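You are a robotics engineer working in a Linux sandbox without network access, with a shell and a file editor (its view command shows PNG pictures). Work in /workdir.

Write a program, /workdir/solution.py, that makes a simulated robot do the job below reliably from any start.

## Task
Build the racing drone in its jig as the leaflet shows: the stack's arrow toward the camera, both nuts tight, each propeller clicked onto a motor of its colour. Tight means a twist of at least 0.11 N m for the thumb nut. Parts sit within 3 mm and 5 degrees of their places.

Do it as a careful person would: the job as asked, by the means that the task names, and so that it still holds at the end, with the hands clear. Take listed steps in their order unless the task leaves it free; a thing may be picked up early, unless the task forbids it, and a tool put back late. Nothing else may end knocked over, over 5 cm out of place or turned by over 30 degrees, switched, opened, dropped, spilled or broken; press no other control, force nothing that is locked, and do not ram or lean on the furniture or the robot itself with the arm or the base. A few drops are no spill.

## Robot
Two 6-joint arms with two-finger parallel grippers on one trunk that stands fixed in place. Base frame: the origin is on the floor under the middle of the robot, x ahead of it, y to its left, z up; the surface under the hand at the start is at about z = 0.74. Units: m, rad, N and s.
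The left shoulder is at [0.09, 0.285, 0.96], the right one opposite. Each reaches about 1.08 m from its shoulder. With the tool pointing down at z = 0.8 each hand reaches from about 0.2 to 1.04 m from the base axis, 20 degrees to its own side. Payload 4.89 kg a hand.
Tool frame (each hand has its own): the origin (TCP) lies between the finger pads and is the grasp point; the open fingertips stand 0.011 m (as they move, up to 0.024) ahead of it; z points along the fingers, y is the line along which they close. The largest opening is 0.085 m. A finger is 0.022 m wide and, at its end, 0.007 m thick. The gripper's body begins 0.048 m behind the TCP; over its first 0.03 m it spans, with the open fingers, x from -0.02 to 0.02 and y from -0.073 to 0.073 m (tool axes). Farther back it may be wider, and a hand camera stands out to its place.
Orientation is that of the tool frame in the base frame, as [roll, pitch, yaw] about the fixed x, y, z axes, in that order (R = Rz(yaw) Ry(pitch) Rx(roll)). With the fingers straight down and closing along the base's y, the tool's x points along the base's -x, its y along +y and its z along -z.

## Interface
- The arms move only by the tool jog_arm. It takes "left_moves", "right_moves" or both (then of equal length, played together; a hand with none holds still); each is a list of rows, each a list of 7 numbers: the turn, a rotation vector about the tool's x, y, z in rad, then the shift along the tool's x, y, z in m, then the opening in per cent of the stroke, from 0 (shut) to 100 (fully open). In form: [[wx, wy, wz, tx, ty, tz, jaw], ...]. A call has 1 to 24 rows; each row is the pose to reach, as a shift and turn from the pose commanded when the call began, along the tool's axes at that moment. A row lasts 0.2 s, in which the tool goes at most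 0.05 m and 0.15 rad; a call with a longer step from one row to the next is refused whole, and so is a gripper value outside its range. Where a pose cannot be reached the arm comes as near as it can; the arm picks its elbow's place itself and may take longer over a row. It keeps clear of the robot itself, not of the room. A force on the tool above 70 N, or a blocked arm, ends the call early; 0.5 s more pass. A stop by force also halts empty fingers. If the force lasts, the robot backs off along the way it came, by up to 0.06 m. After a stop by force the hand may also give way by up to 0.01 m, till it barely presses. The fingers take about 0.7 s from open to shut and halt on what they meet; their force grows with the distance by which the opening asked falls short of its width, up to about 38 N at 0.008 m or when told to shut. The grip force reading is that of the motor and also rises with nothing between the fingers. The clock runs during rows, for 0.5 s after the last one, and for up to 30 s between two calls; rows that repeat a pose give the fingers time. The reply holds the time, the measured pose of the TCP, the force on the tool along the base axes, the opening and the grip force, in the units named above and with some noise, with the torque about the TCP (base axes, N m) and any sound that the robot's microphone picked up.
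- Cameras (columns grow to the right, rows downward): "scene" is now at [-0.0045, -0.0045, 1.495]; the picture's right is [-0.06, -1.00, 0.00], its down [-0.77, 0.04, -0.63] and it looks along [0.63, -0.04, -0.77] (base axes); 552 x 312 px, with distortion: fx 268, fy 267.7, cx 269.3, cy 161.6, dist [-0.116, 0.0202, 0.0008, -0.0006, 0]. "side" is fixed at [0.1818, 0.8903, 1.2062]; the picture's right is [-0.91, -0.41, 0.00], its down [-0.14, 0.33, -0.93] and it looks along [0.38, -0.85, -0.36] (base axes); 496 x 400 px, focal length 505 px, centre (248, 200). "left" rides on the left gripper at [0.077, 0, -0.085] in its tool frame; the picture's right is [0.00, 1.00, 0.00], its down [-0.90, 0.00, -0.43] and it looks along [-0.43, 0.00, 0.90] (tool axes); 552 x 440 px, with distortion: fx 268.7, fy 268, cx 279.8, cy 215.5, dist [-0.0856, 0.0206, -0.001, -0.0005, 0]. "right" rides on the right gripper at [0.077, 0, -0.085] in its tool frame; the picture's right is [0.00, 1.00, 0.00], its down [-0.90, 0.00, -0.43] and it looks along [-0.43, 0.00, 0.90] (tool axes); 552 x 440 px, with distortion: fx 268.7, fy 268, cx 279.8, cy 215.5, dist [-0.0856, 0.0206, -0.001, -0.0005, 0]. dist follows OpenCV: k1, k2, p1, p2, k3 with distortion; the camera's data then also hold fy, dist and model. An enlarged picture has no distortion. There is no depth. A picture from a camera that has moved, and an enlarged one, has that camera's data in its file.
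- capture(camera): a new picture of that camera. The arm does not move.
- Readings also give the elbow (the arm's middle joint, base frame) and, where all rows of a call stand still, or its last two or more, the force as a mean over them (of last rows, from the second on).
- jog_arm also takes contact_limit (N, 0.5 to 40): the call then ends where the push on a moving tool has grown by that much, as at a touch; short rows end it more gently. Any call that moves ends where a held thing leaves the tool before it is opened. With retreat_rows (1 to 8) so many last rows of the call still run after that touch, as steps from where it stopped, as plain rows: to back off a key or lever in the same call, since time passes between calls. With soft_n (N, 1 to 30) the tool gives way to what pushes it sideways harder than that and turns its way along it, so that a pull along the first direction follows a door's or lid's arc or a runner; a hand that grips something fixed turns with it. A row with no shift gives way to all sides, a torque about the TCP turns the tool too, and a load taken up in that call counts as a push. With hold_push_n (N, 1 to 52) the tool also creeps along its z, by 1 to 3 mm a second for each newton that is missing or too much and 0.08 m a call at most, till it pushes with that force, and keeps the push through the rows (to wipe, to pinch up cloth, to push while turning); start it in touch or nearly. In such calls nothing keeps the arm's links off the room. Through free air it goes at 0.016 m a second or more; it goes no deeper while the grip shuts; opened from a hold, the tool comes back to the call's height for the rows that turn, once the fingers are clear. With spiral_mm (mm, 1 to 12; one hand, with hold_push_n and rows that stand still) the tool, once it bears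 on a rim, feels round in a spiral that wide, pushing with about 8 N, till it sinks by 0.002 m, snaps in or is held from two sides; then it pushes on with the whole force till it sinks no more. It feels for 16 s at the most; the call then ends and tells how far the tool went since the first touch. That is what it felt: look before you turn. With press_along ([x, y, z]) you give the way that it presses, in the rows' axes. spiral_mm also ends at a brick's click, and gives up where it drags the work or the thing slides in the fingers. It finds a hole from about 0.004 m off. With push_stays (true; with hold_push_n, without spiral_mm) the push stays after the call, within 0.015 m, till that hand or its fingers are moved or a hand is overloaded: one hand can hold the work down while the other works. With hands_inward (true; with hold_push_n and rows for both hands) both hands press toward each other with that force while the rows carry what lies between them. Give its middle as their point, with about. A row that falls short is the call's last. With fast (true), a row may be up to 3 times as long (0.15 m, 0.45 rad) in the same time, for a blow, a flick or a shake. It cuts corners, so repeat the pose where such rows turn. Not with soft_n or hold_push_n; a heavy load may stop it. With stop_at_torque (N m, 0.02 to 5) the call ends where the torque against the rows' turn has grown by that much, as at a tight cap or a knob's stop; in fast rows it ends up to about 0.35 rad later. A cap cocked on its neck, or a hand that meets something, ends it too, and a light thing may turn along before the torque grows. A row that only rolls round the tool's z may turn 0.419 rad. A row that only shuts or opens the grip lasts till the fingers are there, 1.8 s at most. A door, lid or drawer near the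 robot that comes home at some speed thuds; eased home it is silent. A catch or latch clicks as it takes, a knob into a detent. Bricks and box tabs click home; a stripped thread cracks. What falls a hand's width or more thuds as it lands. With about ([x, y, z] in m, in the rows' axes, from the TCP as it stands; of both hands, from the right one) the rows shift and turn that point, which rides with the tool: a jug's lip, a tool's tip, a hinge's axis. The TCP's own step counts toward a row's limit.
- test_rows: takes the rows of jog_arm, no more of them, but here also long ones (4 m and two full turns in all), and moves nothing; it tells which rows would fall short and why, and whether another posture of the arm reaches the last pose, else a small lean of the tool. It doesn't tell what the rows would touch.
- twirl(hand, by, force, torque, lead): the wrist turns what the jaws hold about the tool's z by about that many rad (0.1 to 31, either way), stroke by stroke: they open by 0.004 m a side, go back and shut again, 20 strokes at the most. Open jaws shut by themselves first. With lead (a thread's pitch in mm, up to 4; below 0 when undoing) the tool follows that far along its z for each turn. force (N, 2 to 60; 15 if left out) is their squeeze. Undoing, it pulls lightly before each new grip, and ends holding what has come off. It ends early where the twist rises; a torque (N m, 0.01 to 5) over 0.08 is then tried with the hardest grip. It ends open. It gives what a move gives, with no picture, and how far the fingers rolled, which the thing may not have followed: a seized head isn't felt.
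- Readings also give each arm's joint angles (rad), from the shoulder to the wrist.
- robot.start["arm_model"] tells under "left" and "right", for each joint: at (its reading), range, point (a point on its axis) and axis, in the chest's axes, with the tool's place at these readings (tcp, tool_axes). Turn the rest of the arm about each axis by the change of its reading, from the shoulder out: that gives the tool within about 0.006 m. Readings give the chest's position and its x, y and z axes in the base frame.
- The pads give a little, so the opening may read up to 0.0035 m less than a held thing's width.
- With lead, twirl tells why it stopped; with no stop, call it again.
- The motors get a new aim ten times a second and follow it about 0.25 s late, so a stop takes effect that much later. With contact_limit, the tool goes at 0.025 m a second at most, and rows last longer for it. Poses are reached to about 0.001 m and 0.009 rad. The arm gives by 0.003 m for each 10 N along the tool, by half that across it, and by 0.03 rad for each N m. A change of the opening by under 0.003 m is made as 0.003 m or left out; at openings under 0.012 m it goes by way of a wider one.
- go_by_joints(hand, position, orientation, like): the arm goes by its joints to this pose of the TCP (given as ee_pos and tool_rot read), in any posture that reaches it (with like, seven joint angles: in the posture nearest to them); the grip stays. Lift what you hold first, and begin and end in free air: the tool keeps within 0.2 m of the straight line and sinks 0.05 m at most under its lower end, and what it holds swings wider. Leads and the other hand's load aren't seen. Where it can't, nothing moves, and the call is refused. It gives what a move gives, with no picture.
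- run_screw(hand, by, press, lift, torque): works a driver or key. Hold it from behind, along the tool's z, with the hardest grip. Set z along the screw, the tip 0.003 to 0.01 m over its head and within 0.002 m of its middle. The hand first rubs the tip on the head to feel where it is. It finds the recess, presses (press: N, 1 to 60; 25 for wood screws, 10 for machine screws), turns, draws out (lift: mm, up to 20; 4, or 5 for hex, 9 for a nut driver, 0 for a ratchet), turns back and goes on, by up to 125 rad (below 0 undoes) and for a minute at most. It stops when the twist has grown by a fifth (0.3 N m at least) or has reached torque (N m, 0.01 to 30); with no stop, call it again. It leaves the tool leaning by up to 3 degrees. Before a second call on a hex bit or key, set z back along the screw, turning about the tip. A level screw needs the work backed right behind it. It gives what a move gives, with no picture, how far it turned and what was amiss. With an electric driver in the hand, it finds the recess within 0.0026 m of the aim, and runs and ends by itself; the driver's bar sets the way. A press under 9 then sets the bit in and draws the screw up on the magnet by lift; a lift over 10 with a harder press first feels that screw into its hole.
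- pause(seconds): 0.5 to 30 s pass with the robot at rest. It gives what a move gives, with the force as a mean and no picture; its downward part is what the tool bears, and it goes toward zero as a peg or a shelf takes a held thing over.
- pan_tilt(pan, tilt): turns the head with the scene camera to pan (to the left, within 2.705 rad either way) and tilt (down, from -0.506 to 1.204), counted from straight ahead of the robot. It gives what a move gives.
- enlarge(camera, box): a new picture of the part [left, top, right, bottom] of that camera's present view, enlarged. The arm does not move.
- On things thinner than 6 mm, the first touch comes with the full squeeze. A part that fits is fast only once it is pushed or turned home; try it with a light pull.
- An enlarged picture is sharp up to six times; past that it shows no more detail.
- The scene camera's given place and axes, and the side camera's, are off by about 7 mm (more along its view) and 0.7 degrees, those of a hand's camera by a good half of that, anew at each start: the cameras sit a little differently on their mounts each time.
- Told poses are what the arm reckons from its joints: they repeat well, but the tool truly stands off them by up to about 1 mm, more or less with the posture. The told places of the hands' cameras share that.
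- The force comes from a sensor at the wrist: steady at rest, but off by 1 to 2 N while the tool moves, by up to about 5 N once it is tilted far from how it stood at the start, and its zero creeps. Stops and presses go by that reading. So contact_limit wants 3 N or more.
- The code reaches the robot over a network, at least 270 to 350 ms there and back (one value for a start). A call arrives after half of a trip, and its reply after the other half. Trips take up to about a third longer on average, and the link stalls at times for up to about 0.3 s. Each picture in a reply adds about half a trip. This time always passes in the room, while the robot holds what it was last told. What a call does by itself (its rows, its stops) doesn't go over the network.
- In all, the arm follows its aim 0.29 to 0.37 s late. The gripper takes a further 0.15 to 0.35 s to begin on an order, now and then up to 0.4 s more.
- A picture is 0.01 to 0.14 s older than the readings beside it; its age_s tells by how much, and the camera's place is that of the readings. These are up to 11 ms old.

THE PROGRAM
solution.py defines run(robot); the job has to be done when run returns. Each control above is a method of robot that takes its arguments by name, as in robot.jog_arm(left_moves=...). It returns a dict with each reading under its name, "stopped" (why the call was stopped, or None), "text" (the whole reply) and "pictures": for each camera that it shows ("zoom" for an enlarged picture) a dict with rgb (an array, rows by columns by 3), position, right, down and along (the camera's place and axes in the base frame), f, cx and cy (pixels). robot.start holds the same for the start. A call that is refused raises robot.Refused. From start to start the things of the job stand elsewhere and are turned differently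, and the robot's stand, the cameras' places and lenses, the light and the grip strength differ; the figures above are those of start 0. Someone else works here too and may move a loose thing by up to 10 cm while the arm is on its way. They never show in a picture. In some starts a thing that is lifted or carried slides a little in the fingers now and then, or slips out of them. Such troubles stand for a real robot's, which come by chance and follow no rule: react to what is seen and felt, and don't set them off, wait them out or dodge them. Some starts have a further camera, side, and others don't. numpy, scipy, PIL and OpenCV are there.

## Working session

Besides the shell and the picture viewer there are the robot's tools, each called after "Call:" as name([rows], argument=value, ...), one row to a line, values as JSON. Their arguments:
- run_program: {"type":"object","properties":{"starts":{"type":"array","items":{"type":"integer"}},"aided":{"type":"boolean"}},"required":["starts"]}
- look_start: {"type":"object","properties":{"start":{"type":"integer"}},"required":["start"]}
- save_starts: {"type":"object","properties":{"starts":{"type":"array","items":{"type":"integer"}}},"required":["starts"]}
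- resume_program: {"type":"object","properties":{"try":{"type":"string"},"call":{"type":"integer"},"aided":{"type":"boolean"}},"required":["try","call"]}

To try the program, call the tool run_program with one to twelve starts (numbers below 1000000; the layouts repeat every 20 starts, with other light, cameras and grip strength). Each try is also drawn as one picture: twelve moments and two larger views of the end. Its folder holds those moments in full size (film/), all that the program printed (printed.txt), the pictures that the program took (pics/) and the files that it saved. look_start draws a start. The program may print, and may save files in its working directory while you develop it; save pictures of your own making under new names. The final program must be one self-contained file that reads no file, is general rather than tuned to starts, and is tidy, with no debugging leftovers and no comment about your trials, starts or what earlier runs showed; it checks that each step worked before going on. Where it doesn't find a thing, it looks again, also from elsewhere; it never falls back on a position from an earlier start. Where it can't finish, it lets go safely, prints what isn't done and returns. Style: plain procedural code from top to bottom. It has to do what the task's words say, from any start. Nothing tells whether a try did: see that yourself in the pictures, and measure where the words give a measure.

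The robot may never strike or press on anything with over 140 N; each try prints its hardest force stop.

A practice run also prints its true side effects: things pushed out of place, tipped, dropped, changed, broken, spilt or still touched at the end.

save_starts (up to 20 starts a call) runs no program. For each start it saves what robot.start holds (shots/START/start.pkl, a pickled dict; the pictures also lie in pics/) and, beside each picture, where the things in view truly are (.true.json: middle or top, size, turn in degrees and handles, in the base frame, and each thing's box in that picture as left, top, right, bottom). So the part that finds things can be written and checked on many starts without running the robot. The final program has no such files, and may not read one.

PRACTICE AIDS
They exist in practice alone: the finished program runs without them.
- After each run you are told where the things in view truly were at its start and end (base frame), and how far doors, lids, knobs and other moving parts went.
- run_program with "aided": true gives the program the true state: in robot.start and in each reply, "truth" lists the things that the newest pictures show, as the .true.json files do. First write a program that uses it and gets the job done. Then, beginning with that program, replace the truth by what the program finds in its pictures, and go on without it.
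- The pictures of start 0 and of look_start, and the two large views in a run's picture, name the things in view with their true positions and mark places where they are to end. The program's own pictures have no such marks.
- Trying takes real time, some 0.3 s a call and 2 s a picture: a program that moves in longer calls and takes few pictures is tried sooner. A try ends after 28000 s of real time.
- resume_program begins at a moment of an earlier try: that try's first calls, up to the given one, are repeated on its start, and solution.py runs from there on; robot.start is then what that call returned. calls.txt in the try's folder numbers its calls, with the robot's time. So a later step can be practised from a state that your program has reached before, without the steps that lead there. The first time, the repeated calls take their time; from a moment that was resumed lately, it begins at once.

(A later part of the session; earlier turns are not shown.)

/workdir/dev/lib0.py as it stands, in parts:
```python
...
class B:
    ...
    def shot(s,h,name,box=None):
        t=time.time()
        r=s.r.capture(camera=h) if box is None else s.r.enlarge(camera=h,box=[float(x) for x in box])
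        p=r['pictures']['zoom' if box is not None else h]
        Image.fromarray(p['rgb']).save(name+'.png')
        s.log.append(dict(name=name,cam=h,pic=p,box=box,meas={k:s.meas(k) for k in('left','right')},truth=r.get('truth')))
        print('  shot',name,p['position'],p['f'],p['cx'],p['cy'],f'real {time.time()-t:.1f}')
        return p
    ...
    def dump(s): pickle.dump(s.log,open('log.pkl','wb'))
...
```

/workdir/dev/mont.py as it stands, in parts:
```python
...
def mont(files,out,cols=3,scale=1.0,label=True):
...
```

View /tmp/a.png

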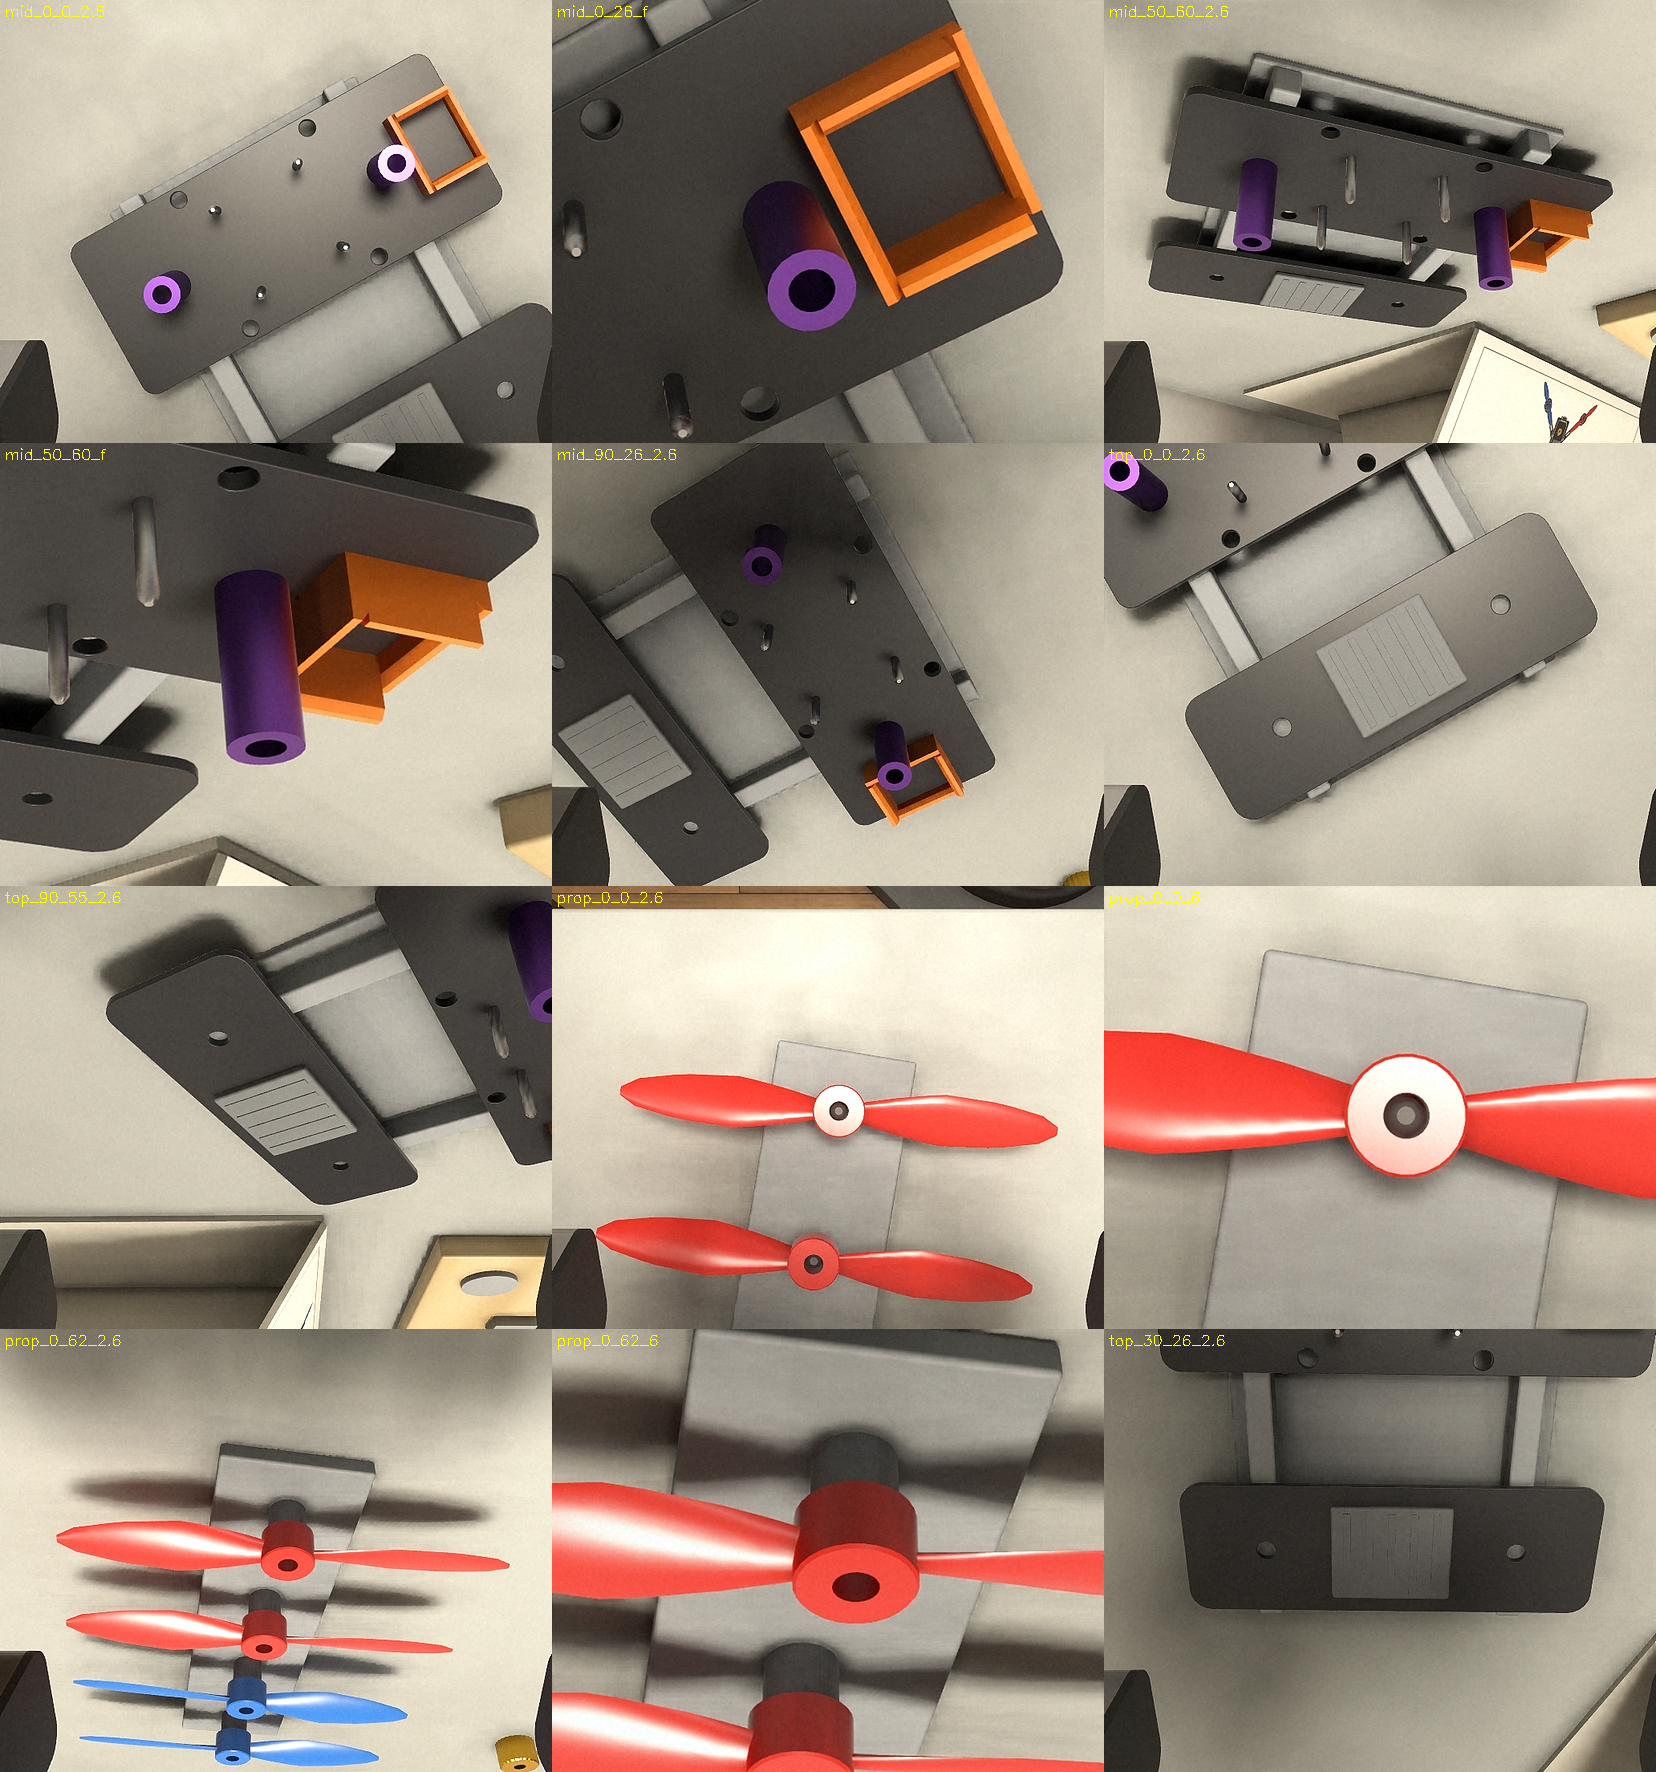

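View /workdir/runs/005_start16/film.png

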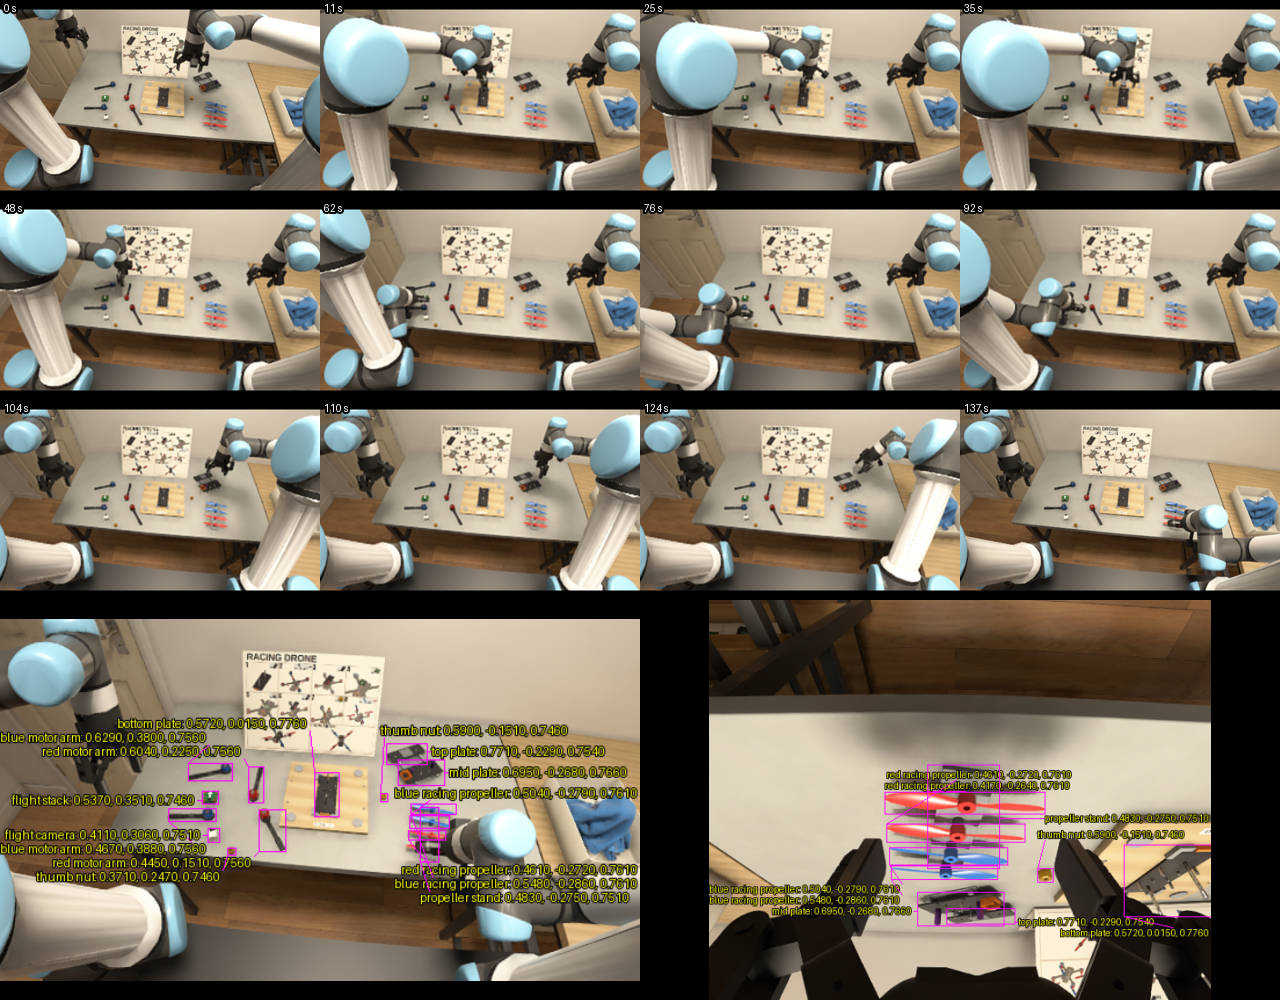

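```bash
cd /workdir/dev; cat > geo.py <<'E'
import cv2
import numpy as np
from scipy.spatial.transform import Rotation

MM = 0.001


# ---------------------------------------------------------------- poses (4 x 4 matrices)

def shift(x=0.0, y=0.0, z=0.0):
    T = np.eye(4)
    T[:3, 3] = x, y, z
    return T


def twist(v):
    """Pose from a rotation vector v[:3] and a shift v[3:]."""
    T = shift(*v[3:])
    T[:3, :3] = cv2.Rodrigues(np.array(v[:3], float))[0]
    return T


def untwist(T):
    return np.r_[Rotation.from_matrix(T[:3, :3]).as_rotvec(), T[:3, 3]]


def turn(x=0.0, y=0.0, z=0.0):
    return twist([x, y, z, 0, 0, 0])


def flat(x, y, z, yaw):
    return shift(x, y, z) @ turn(z=yaw)


def inv(T):
    return np.linalg.inv(T)


def apply(T, points):
    return np.asarray(points, float) @ T[:3, :3].T + T[:3, 3]


def wrap(angle):
    return (angle + np.pi) % (2 * np.pi) - np.pi


def yaw_of(T):
    return np.arctan2(T[1, 0] - T[0, 1], T[0, 0] + T[1, 1])


def tilt_of(T):
    return np.arccos(np.clip(T[2, 2], -1, 1))


# ---------------------------------------------------------------- wire models (drawn in mm)

def new_model():
    return {"edges": [], "rods": [], "solids": []}


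def ring(x, y, r, n=24):
    a = (np.arange(n) + 0.5) * 2 * np.pi / n
    return np.c_[x + r * np.cos(a), y + r * np.sin(a)]


def rectangle(x0, x1, y0, y1, r=0.0):
    corners = [(x1 - r, y1 - r), (x0 + r, y1 - r), (x0 + r, y0 + r), (x1 - r, y0 + r)]
    if r == 0:
        return np.array(corners, float)
    return np.array([(x + r * np.cos(a), y + r * np.sin(a)) for k, (x, y) in enumerate(corners)
                     for a in (k + np.linspace(0, 1, 5)) * np.pi / 2])


def add_line(model, a, b, face1, face2, step):
    """Sample points of a straight edge; it shows where one of its two faces does."""
    a, b = np.array(a, float), np.array(b, float)
    length = np.linalg.norm(b - a)
    n = max(1, round(length / step))
    for s in (np.arange(n) + 0.5) / n:
        model["edges"].append(np.r_[(a + s * (b - a)) * MM, (b - a) / length, face1, face2])


def sides_of(outline):
    for a, b in zip(outline, np.roll(outline, -1, axis=0)):
        out = np.array([b[1] - a[1], a[0] - b[0], 0.0])
        yield a, b, out / np.linalg.norm(out)


def add_mark(model, outline, z, step=1.5):
    """An outline on a top face: a print or the rim of a hole."""
    for a, b, _ in sides_of(outline):
        add_line(model, [*a, z], [*b, z], (0, 0, 1), (0, 0, 1), step)


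def add_solid(model, outline, z0, z1):
    """A convex prism that hides what lies behind it."""
    planes = [[*out, out[:2] @ a * MM] for a, _, out in sides_of(outline)]
    model["solids"].append(np.array(planes + [[0, 0, 1, z1 * MM], [0, 0, -1, -z0 * MM]]))


def add_prism(model, outline, z0, z1, step=1.5, foot=True, solid=True):
    for a, b, out in sides_of(outline):
        add_line(model, [*a, z1], [*b, z1], (0, 0, 1), out, step)
        if foot:
            add_line(model, [*a, z0], [*b, z0], (0, 0, -1), out, step)
    if solid:
        add_solid(model, outline, z0, z1)


def add_rod(model, x, y, r, z0, z1, step=1.5):
    """The two flanks of an upright cylinder."""
    n = max(1, round((z1 - z0) / step))
    for s in (np.arange(n) + 0.5) / n:
        model["rods"].append(np.array([x, y, z0 + s * (z1 - z0), r]) * MM)


def add_cylinder(model, x, y, r, z0, z1, n=32, foot=True):
    add_prism(model, ring(x, y, r, n), z0, z1, 9, foot, False)
    add_rod(model, x, y, r, z0, z1)
    add_solid(model, ring(x, y, r, 10), z0, z1)


def add_pin(model, x, y, r, z0, z1, tip, cone):
    add_rod(model, x, y, r, z0, z1 - cone)
    add_mark(model, ring(x, y, tip, 10), z1, 9)
    add_solid(model, ring(x, y, r, 8), z0, z1 - cone)


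def finish(model):
    return {"edges": np.array(model["edges"]).reshape(-1, 12), "rods": np.array(model["rods"]).reshape(-1, 4),
            "solids": model["solids"]}


# ---------------------------------------------------------------- pictures

def project(view, points):
    c = apply(inv(view["T"]), points)
    x, y = c[..., 0] / np.maximum(c[..., 2], 1e-3), c[..., 1] / np.maximum(c[..., 2], 1e-3)
    k1, k2, p1, p2 = view["dist"][:4]
    r2 = np.minimum(x * x + y * y, 4.0)
    k = 1 + k1 * r2 + k2 * r2 * r2
    u = x * k + 2 * p1 * x * y + p2 * (r2 + 2 * x * x)
    v = y * k + 2 * p2 * x * y + p1 * (r2 + 2 * y * y)
    return np.stack([view["K"][0, 0] * u + view["K"][0, 2], view["K"][1, 1] * v + view["K"][1, 2]], -1)


def on_plane(view, pixels, z):
    """Where the rays through these pixels meet the level z."""
    xy = cv2.undistortPoints(np.array(pixels, float).reshape(-1, 1, 2), view["K"], view["dist"]).reshape(-1, 2)
    rays = np.c_[xy, np.ones(len(xy))] @ view["T"][:3, :3].T
    eye = view["T"][:3, 3]
    return eye + rays * ((z - eye[2]) / np.minimum(rays[:, 2], -1e-3))[:, None]


def hidden(eye, points, solids, margin):
    """Which points lie behind one of the convex solids, each grown by margin."""
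    gone = np.zeros(len(points), bool)
    for planes in solids:
        room = planes[:, 3] + margin - planes[:, :3] @ eye
        rate = (points - eye) @ planes[:, :3].T
        t = room / np.where(np.abs(rate) < 1e-12, 1e-12, rate)
        enter = np.where(rate < -1e-12, t, 0).max(1)
        leave = np.where(rate < -1e-12, 1, t).min(1)
        gone |= np.maximum(enter, 0) < np.minimum(leave, 1)
    return gone


def visible_edges(model, T, view, blockers=()):
    """Points and directions, in the model's frame, of its edges that this view can see."""
    eye = apply(inv(T), view["T"][:3, 3])
    edges, rods = model["edges"], model["rods"]
    sight = eye - edges[:, :3]
    sight /= np.linalg.norm(sight, axis=1, keepdims=True)
    edges = edges[np.maximum((sight * edges[:, 6:9]).sum(1), (sight * edges[:, 9:]).sum(1)) > 0.12]
    points, along = [edges[:, :3]], [edges[:, 3:6]]
    sight = eye - rods[:, :3]
    reach = np.linalg.norm(sight[:, :2], axis=1)
    aslant = reach > np.maximum(0.15 * np.abs(sight[:, 2]), 1.5 * rods[:, 3])
    for side in (-1, 1):
        a = np.arctan2(sight[aslant, 1], sight[aslant, 0]) + side * np.arccos(rods[aslant, 3] / reach[aslant])
        points.append(rods[aslant, :3] + rods[aslant, 3:] * np.c_[np.cos(a), np.sin(a), 0 * a])
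        along.append(np.tile([0.0, 0.0, 1.0], (len(a), 1)))
    points, along = np.vstack(points), np.vstack(along)
    world = apply(T, points)
    pixels = project(view, world)
    keep = ((pixels > 4) & (pixels < np.array(view["rgb"].shape[1::-1]) - 5)).all(1)
    keep &= ~hidden(eye, points, model["solids"], -0.2 * MM)
    for solids, place in list(blockers) + view["blockers"]:
        back = inv(place)
        keep &= ~hidden(apply(back, view["T"][:3, 3]), apply(back, world), solids, 0.3 * MM)
    return points[keep], along[keep]


def edge_pixels(view, T, points, along):
    """The edges in the picture: their pixels and unit normals."""
    pixels = project(view, apply(T, points))
    d = project(view, apply(T, points + along * 0.1 * MM)) - pixels
    return pixels, np.c_[-d[:, 1], d[:, 0]] / (np.linalg.norm(d, axis=1, keepdims=True) + 1e-9)


def edge_steps(view, pixels, normals, reach):
    """Colour steps across each edge within reach pixels: their offsets and strengths (0 where none)."""
    s = np.arange(-reach - 1.5, reach + 1.6, 0.5)
    profile = 0
    for aside in (-1.0, 0.0, 1.0):
        at = pixels[:, None] + normals[:, None] * s[None, :, None] + aside * normals[:, None, ::-1] * (1, -1)
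        profile = profile + cv2.remap(view["image"], at.astype(np.float32), None, cv2.INTER_LINEAR,
                                      borderMode=cv2.BORDER_REPLICATE) / 3
    step = np.sqrt(((profile[:, 4:] - profile[:, :-4]) ** 2).mean(2))
    before, here, after = step[:, :-2], step[:, 1:-1], step[:, 2:]
    peak = (here >= before) & (here > after)
    offset = s[3:-3] + 0.25 * (before - after) / np.minimum(before - 2 * here + after, -1e-6) * peak
    return offset, np.where(peak, here, 0)


def match_edges(view, pixels, normals, spread):
    """For each edge point the likeliest colour step: its offset and a weight from 0 to 1."""
    offset, strength = edge_steps(view, pixels, normals, np.ceil(2.5 * spread))
    clear = strength ** 2 / (strength ** 2 + view["grain"] ** 2) * (strength > 0.5 * view["grain"])
    liking = clear * (strength / (strength.max(1, keepdims=True) + 1e-6)) ** 0.7 * np.exp(-0.5 * (offset / spread) ** 2)
    best = np.arange(len(pixels)), liking.argmax(1)
    return offset[best], clear[best]


def make_view(picture, fix=np.eye(4), blockers=()):
    told = shift(*picture["position"])
    told[:3, :3] = Rotation.from_matrix(np.c_[picture["right"], picture["down"], picture["along"]]).as_matrix()
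    K = np.array([[picture["f"], 0, picture["cx"] - 0.5], [0, picture.get("fy", picture["f"]), picture["cy"] - 0.5], [0, 0, 1]])
    image = cv2.GaussianBlur(picture["rgb"].astype(np.float32), (0, 0), 0.6)
    grain = 4 + 3 * np.median(np.abs(image[:, 2:] - image[:, :-2]))
    return {"rgb": picture["rgb"], "image": image, "grain": grain, "told": told, "T": told @ fix, "K": K,
            "dist": np.array(picture.get("dist", np.zeros(5)), float), "blockers": list(blockers)}


def slope_maps(view, blur):
    """Gradient direction (as a doubled angle) and saturating strength of the picture at this blur."""
    image = cv2.GaussianBlur(view["image"], (0, 0), blur)
    gx, gy = cv2.Sobel(image, -1, 1, 0) / 4, cv2.Sobel(image, -1, 0, 1) / 4
    c, s, power = (gx * gx - gy * gy).mean(2), (2 * gx * gy).mean(2), (gx * gx + gy * gy).mean(2)
    size = np.sqrt(power) + 1e-6
    gain = size / (size + 2.5 * view["grain"] / (1 + blur)) / (power + 1e-6)
    return c * gain, s * gain


def search(model, starts, view, reach, step, blockers=(), keep=1):
    """Slide each start pose over a level grid; returns the best (score, pose) pairs."""
    centre = starts[0][:3, 3]
    scale = view["K"][0, 0] / np.linalg.norm(centre - view["T"][:3, 3])
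    cos2, sin2 = slope_maps(view, max(0.5, 0.45 * step * scale))
    axis = np.arange(-round(reach / step), round(reach / step) + 1) * step
    grid = np.array([(x, y, 0) for x in axis for y in axis])
    found = []
    for T in starts:
        points, along = visible_edges(model, T, view, blockers)
        if len(points) < 12:
            continue
        stride = max(1, len(points) // 200)
        points, along = points[::stride], along[::stride]
        _, n = edge_pixels(view, T, points, along)
        at = project(view, apply(T, points)[None] + grid[:, None]).astype(np.float32)
        agree = (cv2.remap(cos2, at, None, cv2.INTER_LINEAR) * (n[:, 0] ** 2 - n[:, 1] ** 2)
                 + cv2.remap(sin2, at, None, cv2.INTER_LINEAR) * 2 * n[:, 0] * n[:, 1])
        score = np.maximum(agree, -0.1).sum(1) / (len(points) + 10)
        found.append((score.max(), shift(*grid[score.argmax()]) @ T))
    return sorted(found, key=lambda item: -item[0])[:keep]


def refine(model, T, views, slack, spreads=(3, 2, 1.4, 1, 1), blockers=(), prior=None):
    """Fit the model's pose to the edges in the views.

    slack is how far the pose may plausibly differ from the prior (rad and m, in the model's axes).
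    Returns the pose, the share of its visible edges that were found, and their number.
    """
    prior = T if prior is None else prior
    stiff = np.diag(1 / np.array(slack, float) ** 2)
    nudges = [twist(v) for v in np.eye(6) * 1e-5]
    share, count = 0.0, 0
    for spread in spreads:
        seen = [(view, *visible_edges(model, T, view, blockers)) for view in views]
        seen = [item for item in seen if len(item[1])]
        count = sum(len(item[1]) for item in seen)
        if count < 12:
            return T, 0.0, count
        for _ in range(3):
            H, g, hits = stiff.copy(), -stiff @ untwist(inv(prior) @ T), 0.0
            for view, points, along in seen:
                pixels, normals = edge_pixels(view, T, points, along)
                offset, clear = match_edges(view, pixels, normals, spread)
                J = np.stack([((project(view, apply(T @ d, points)) - pixels) * normals).sum(1) for d in nudges], 1) / 1e-5
                weight = clear / (1 + (offset / (0.7 * spread)) ** 2) ** 2 / spread ** 2
                H += J.T @ (J * weight[:, None])
                g += J.T @ (weight * offset)
                hits += ((np.abs(offset) < 1.0) & (clear > 0.4)).sum()
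            T = T @ twist(np.linalg.solve(H, g))
            share = hits / count
    return T, share, count
E
cat > dbg.py <<'E'
from geo import *
from PIL import Image
import pickle
np.set_printoptions(precision=4,suppress=True,linewidth=170)
def overlay(view,items,up=2,spread=1.0,blockers=()):
    im=cv2.resize(view['rgb'],None,fx=up,fy=up,interpolation=cv2.INTER_CUBIC)
    for model,T in items:
        P,A=visible_edges(model,T,view,blockers)
        if not len(P): continue
        px,n=edge_pixels(view,T,P,A); off,cl=match_edges(view,px,n,spread)
        for p,o,c in zip(px,off,cl):
            q=((p+0.5)*up-0.5)*16
            cv2.circle(im,(int(q[0]),int(q[1])),20,(0,255,0) if abs(o)<1 and c>0.4 else (255,0,255),-1,cv2.LINE_AA,4)
    return im
def save(ims,out,cols=2):
    from mont import mont
    mont(ims,out,cols,1,False)
E
cat > pm.py <<'E'
# parametric models for measuring
from geo import *
D=np.sqrt(.5)
def jig(q,m=None):
    m=new_model()
    add_prism(m,rectangle(-q['bx'],q['bx'],-q['by'],q['by']),-12,0,6,foot=False)
    for sx in(-1,1):
        for sy in(-1,1):
            add_cylinder(m,sx*q['pad'],sy*q['pad'],q['padr'],0,q['padh'],32)
            add_mark(m,ring(sx*q['scx'],sy*q['scy'],q['scr'],12),q['sch'],9)
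            L=np.array([(q['kx0'],q['ky1']),(q['kx0'],q['ky0']),(q['kx1'],q['ky0']),(q['kx1'],q['ky2']),(q['kx2'],q['ky2']),(q['kx2'],q['ky1'])])*(sx,sy)
            add_prism(m,L if sx*sy>0 else L[::-1],0,q['kh'],2,solid=False)
            for a in ((q['kx0'],q['kx2'],q['ky0'],q['ky1']),(q['kx1'],q['kx2'],q['ky2'],q['ky1'])):
                xs=sorted([a[0]*sx,a[1]*sx]); ys=sorted([a[2]*sy,a[3]*sy]); add_solid(m,rectangle(*xs,*ys),0,q['kh'])
    add_mark(m,rectangle(q['lx0'],q['lx1'],-q['ly'],q['ly']),q['lz'],3)
    return m
JIG=dict(bx=120,by=120,pad=90,padr=14,padh=3,scx=40,scy=108,scr=3.6,sch=0.6,kx0=51,kx1=69.5,kx2=76.5,ky0=29.5,ky1=36.5,ky2=17,kh=6,lx0=-111,lx1=-97.5,ly=27.5,lz=0.1)
def bottom(q,m=None):
    m=m or new_model()
    add_prism(m,rectangle(-q['px'],q['px'],-q['py'],q['py'],5),0,q['pt'],2)
    for sx in(-1,1):
        add_pin(m,sx*q['st'],0,q['str'],q['pt']+2,q['sth'],q['sttip'],1.5)
        for sy in(-1,1):
            add_pin(m,sx*D*q['p1'],sy*D*q['p1'],q['pr'],q['pt'],q['h1'],q['tip'],2)
            add_pin(m,sx*D*q['p2'],sy*D*q['p2'],q['pr'],q['pt'],q['h2'],q['tip'],2)
    add_solid(m,rectangle(-74,-69,-13,13),0,6)
    return m
BOT=dict(px=69,py=29,pt=3,st=40,str=2.5,sth=49,sttip=1.5,p1=16,p2=34,pr=2,h1=9,h2=15,tip=0.8)
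E
cat > ba.py <<'E'
from dbg import *
from scipy.optimize import least_squares
def load(run,pref):
    L=pickle.load(open(f'../runs/{run}/log.pkl','rb'))
    return [(e['name'],e) for e in L if e['name'].startswith(pref)]
def fitparams(build,q,views,Ts,free=None,spreads=(3,2,1.5,1,1),groups=None,verbose=True,sig=1.0):
    """Each view (or group of views) has its own pose; the model's parameters are shared. Samples must keep their number."""
    names=[k for k in q if free is None or k in free]
    groups=groups or list(range(len(views)))
    Ts=list(Ts); q=dict(q); q0=dict(q)
    for spread in spreads:
      for it in range(2):
        M=finish(build(q))
        dM=[]
        for k in names:
            for eps in (1e-3,-1e-3):
                M2=finish(build({**q,k:q[k]+eps}))
                if M2['edges'].shape==M['edges'].shape and M2['rods'].shape==M['rods'].shape: break
            dM.append((M2,eps))
        n=len(names)+6*len(Ts); H=np.zeros((n,n)); g=np.zeros(n); tot=0; hit=0; rs=[]
        for v,gi in zip(views,groups):
            T=Ts[gi]
            P,A=visible_edges(M,T,v)
            if not len(P): continue
            px,nr=edge_pixels(v,T,P,A); off,cl=match_edges(v,px,nr,spread)
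            J=np.zeros((len(P),n))
            from scipy.spatial import cKDTree
            for j,(M2,eps) in enumerate(dM):
                P2,_=visible_edges({**M2,'solids':[]},T,{**v,'blockers':[]})
                d,ix=cKDTree(P2).query(P)
                J[:,j]=((project(v,apply(T,P2[ix]))-px)*nr).sum(1)/eps*(d<1e-5)
            for j in range(6):
                J[:,len(names)+6*gi+j]=((project(v,apply(T@twist(np.eye(6)[j]*1e-5),P))-px)*nr).sum(1)/1e-5
            w=cl/(1+(off/(0.7*spread))**2)**2
            H+=J.T@(J*w[:,None]); g+=J.T@(w*off); tot+=len(P); hit+=((abs(off)<1)&(cl>.4)).sum(); rs+=list(off[(abs(off)<1.5)&(cl>.4)])
        for j,k in enumerate(names): H[j,j]+=1/sig**2; g[j]-=(q[k]-q0[k])/sig**2
        H+=np.eye(n)*1e-3
        x=np.linalg.solve(H,g)
        for j,k in enumerate(names): q[k]+=x[j]
        for i in range(len(Ts)): Ts[i]=Ts[i]@twist(x[len(names)+6*i:len(names)+6*i+6])
    if verbose:
        C=np.sqrt(np.diag(np.linalg.inv(H)))*0.4
        print('hit',hit/tot,'rms',np.std(rs)); print(', '.join(f'{k}={q[k]:.2f}({C[j]:.2f})' for j,k in enumerate(names)))
    return q,Ts
E
cat > m1.py <<'E'
from ba import *
import pm
E=load('005_start16','bp_')
build=lambda q: pm.bottom(q,pm.jig(q))
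q={**pm.JIG,**pm.BOT}; M=finish(build(q))
views=[];Ts=[]
for n,e in E:
    v=make_view(e['pic']); T=flat(0.574,0.015,0.752,0)
    s=search(M,[T@shift(z=z*MM) for z in(-6,-3,0,3,6)],v,0.012,0.001)[0]
    T,sh,c=refine(M,s[1],[v],[.02]*3+[.01]*3,(6,4,3,2,1.4,1))
    print(n,round(s[0],2),round(sh,2),c,untwist(T),v['grain']); views.append(v); Ts.append(T)
pickle.dump((views,Ts),open('/tmp/m1.pkl','wb'))
save([overlay(views[i],[(M,Ts[i])],1.5) for i in (0,1,6,12)],'/tmp/a.png')
E
time python3 m1.py
```

```text
bp_0_26_1.6 0.4 0.6 1081 [-0.0071 -0.0009  0.0061  0.5794  0.0121  0.7539] 6.728958
bp_0_26_2.8 0.41 0.66 655 [-0.0041 -0.0143  0.0071  0.58    0.0122  0.7535] 6.720066
bp_-70_26_1.6 0.39 0.61 1121 [-0.0037  0.0061  0.0056  0.5763  0.0122  0.7543] 7.3861694
bp_-70_26_2.8 0.41 0.53 757 [-0.0064  0.0044  0.0042  0.5764  0.0117  0.7535] 7.221987
bp_-140_26_1.6 0.43 0.69 1078 [0.0013 0.0129 0.0052 0.5747 0.0152 0.7535] 7.0026093
bp_-140_26_2.8 0.44 0.62 715 [-0.0036  0.0119  0.0056  0.5747  0.015   0.7532] 6.996029
bp_-90_0_1.6 0.36 0.58 1096 [-0.0086  0.0078  0.0069  0.5752  0.0119  0.7526] 7.562952
bp_-90_0_2.8 0.39 0.62 660 [-0.004   0.0015  0.0075  0.5726  0.0119  0.7525] 6.7513056
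bp_70_26_1.6 0.35 0.61 1109 [-0.0004 -0.0008  0.0091  0.5812  0.0155  0.7541] 7.5752945
bp_70_26_2.8 0.37 0.4 754 [0.015  0.0018 0.0097 0.5784 0.0155 0.7535] 7.376648
bp_130_10_1.6 0.4 0.65 1023 [0.0047 0.0127 0.0081 0.5779 0.0182 0.7527] 7.3091736
bp_130_10_2.8 0.38 0.62 660 [0.003  0.0053 0.0085 0.5781 0.0181 0.753 ] 7.089859
bp_-75_62_2.2 0.41 0.54 916 [-0.0006  0.0043  0.004   0.5745  0.0165  0.7566] 7.1720276
bp_-75_62_far 0.44 0.55 331 [-0.0092  0.0006  0.0045  0.5758  0.0136  0.7548] 6.7713127
bp_-75_62_near 0.43 0.51 283 [-0.0099  0.0083  0.0008  0.5757  0.0137  0.7547] 6.755131
real	0m5.393s
user	0m4.958s
sys	0m0.485s
```

View /tmp/a.png

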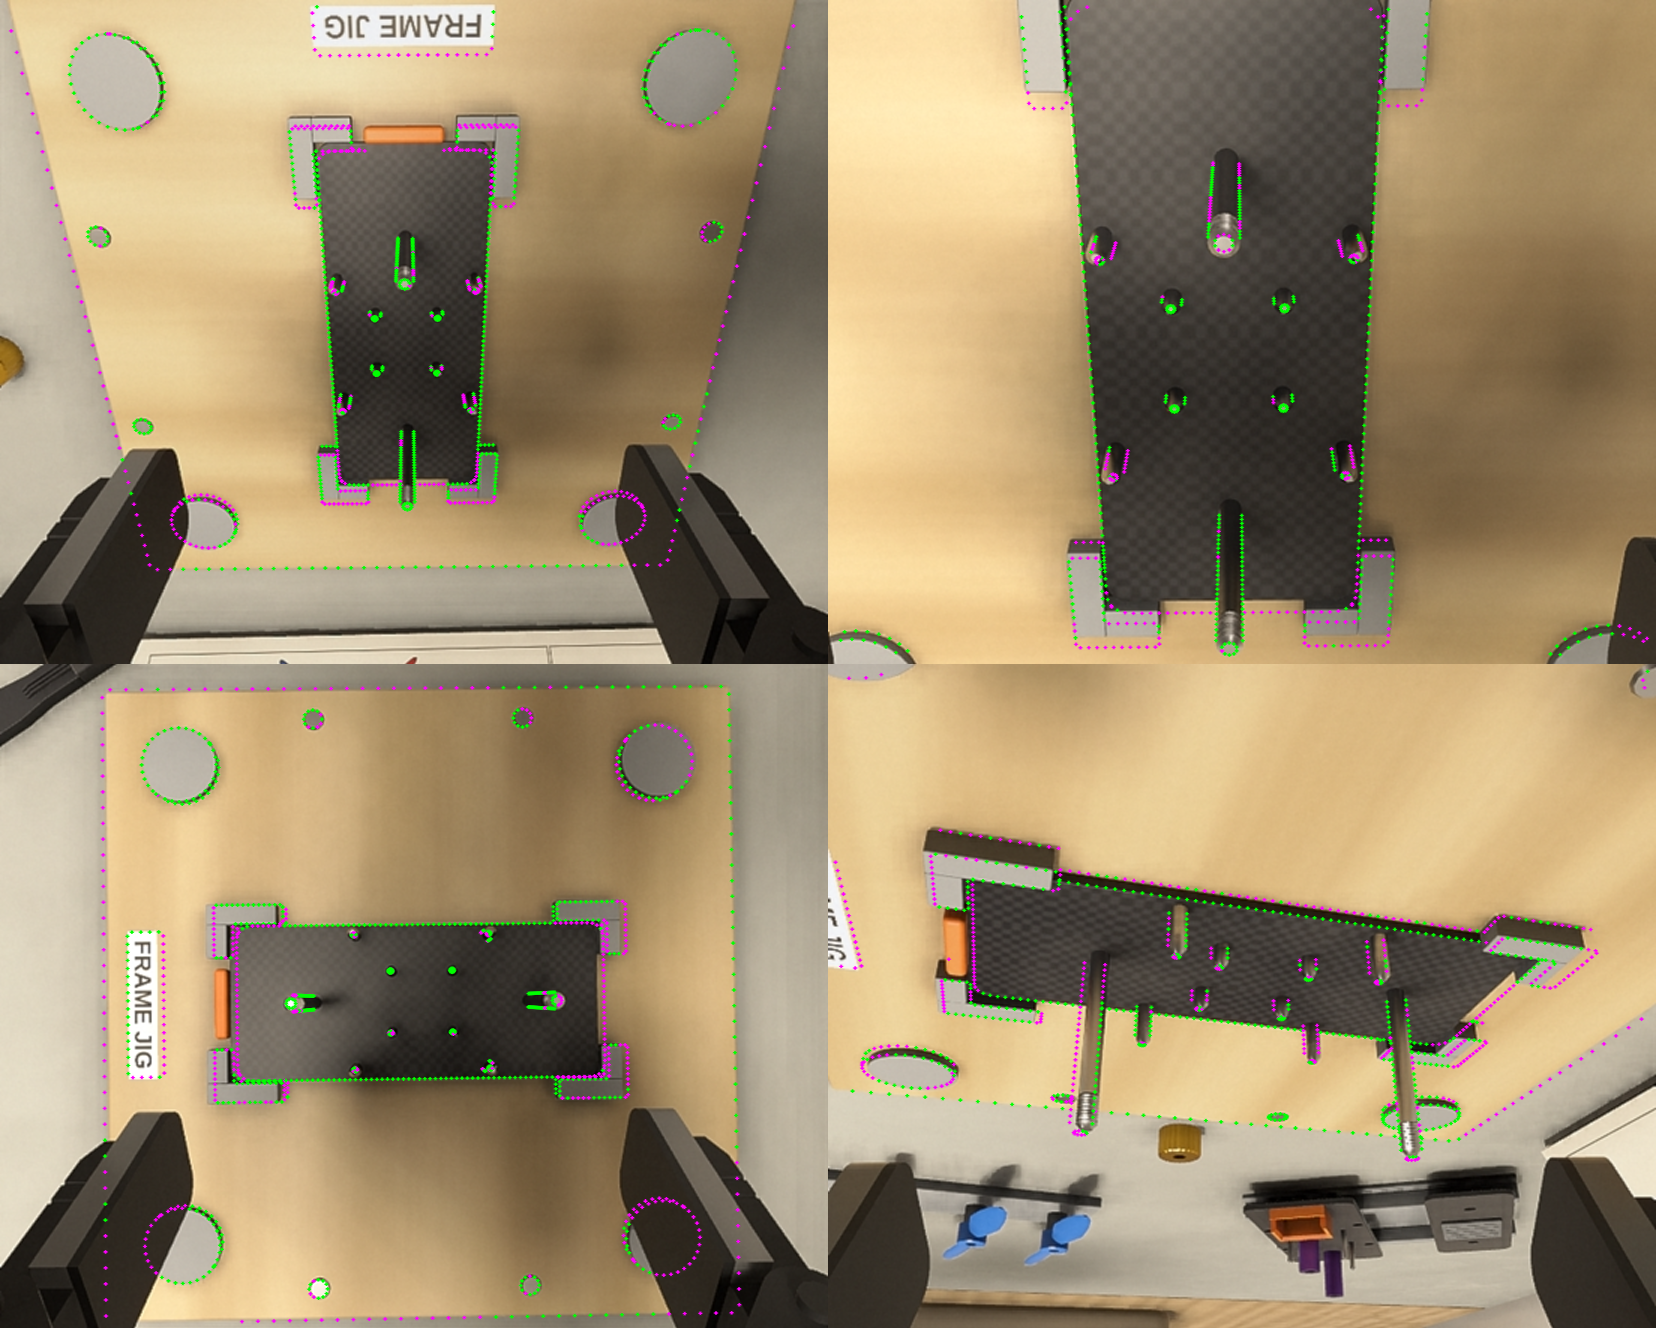

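```bash
cd /workdir/dev; python3 - <<'E'
import re
s=open('pm.py').read()
s=s.replace("(q['kx2'],q['ky1'])])*(sx,sy)","(q['kx2'],q['ky1'])])*(sx,sy)+(q['kc'],0)")
s=s.replace("xs=sorted([a[0]*sx,a[1]*sx])","xs=sorted([a[0]*sx+q['kc'],a[1]*sx+q['kc']])")
s=s.replace("JIG=dict(","JIG=dict(kc=-3,").replace("bx=120,by=120","bx=120,by=119").replace("lx0=-111,lx1=-97.5","lx0=-113,lx1=-99")
s=s.replace("rectangle(-q['px'],q['px'],-q['py'],q['py'],5)","rectangle(q['pc']-q['px'],q['pc']+q['px'],-q['py'],q['py'],5)").replace("BOT=dict(","BOT=dict(pc=-3,").replace("rectangle(-74,-69,-13,13)","rectangle(-77,-72,-13,13)")
open('pm.py','w').write(s)
E
cat >> m1.py <<'E'
q,Ts=fitparams(build,q,views,Ts,spreads=(4,3,2,1.5,1))
M=finish(build(q))
for (n,e),T in zip(E,Ts): print(n,untwist(T))
pickle.dump((views,Ts,q),open('/tmp/m1.pkl','wb'))
save([overlay(views[i],[(M,Ts[i])],1.5) for i in (0,5,13,12)],'/tmp/a.png')
E
time python3 m1.py | tail -18
```

```text
bp_-75_62_near 0.51 0.64 283 [-0.0118  0.008  -0.0018  0.5759  0.0126  0.7542] 6.755131
hit 0.8762275789302816 rms 0.42115480438889574
kc=-3.05(0.01), bx=119.10(0.15), by=119.15(0.15), pad=90.47(0.11), padr=13.94(0.02), padh=2.95(0.02), scx=39.96(0.05), scy=107.94(0.14), scr=4.14(0.02), sch=0.16(0.03), kx0=51.09(0.07), kx1=69.42(0.09), kx2=76.92(0.10), ky0=29.44(0.04), ky1=36.91(0.05), ky2=17.15(0.02), kh=5.80(0.02), lx0=-111.57(0.14), lx1=-100.42(0.13), ly=28.05(0.05), lz=0.27(0.05), pc=-2.99(0.01), px=68.93(0.09), py=28.97(0.04), pt=2.83(0.02), st=40.02(0.05), str=2.39(0.00), sth=48.93(0.07), sttip=1.60(0.01), p1=16.00(0.02), p2=35.00(0.04), pr=2.00(0.01), h1=8.66(0.03), h2=14.97(0.03), tip=0.86(0.01)
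bp_0_26_1.6 [-0.0048 -0.0072  0.0071  0.5798  0.0121  0.7536]
bp_0_26_2.8 [-0.0045 -0.0077  0.007   0.58    0.0122  0.7535]
bp_-70_26_1.6 [-0.0084  0.0009  0.0073  0.5765  0.0117  0.7537]
bp_-70_26_2.8 [-0.0079  0.0003  0.0072  0.5765  0.0117  0.7536]
bp_-140_26_1.6 [-0.0021  0.0065  0.0075  0.5749  0.0152  0.7538]
bp_-140_26_2.8 [-0.002   0.0064  0.0075  0.5749  0.0152  0.7537]
bp_-90_0_1.6 [-0.0081 -0.0005  0.0076  0.5756  0.0119  0.7528]
bp_-90_0_2.8 [-0.0075 -0.0012  0.0075  0.5756  0.012   0.7528]
bp_70_26_1.6 [ 0.0043 -0.0061  0.0073  0.5814  0.0159  0.7534]
bp_70_26_2.8 [ 0.0047 -0.0081  0.007   0.5814  0.016   0.7532]
bp_130_10_1.6 [0.0066 0.0032 0.0079 0.5781 0.0182 0.7528]
bp_130_10_2.8 [0.004  0.0017 0.0079 0.5782 0.0182 0.753 ]
bp_-75_62_2.2 [-0.0087  0.0045  0.0035  0.576   0.0131  0.7548]
bp_-75_62_far [-0.0087  0.0048  0.0039  0.5759  0.013   0.7548]
bp_-75_62_near [-0.0081  0.0046  0.004   0.5759  0.0131  0.7547]
real	0m20.883s
user	0m27.049s
sys	0m0.338s
```

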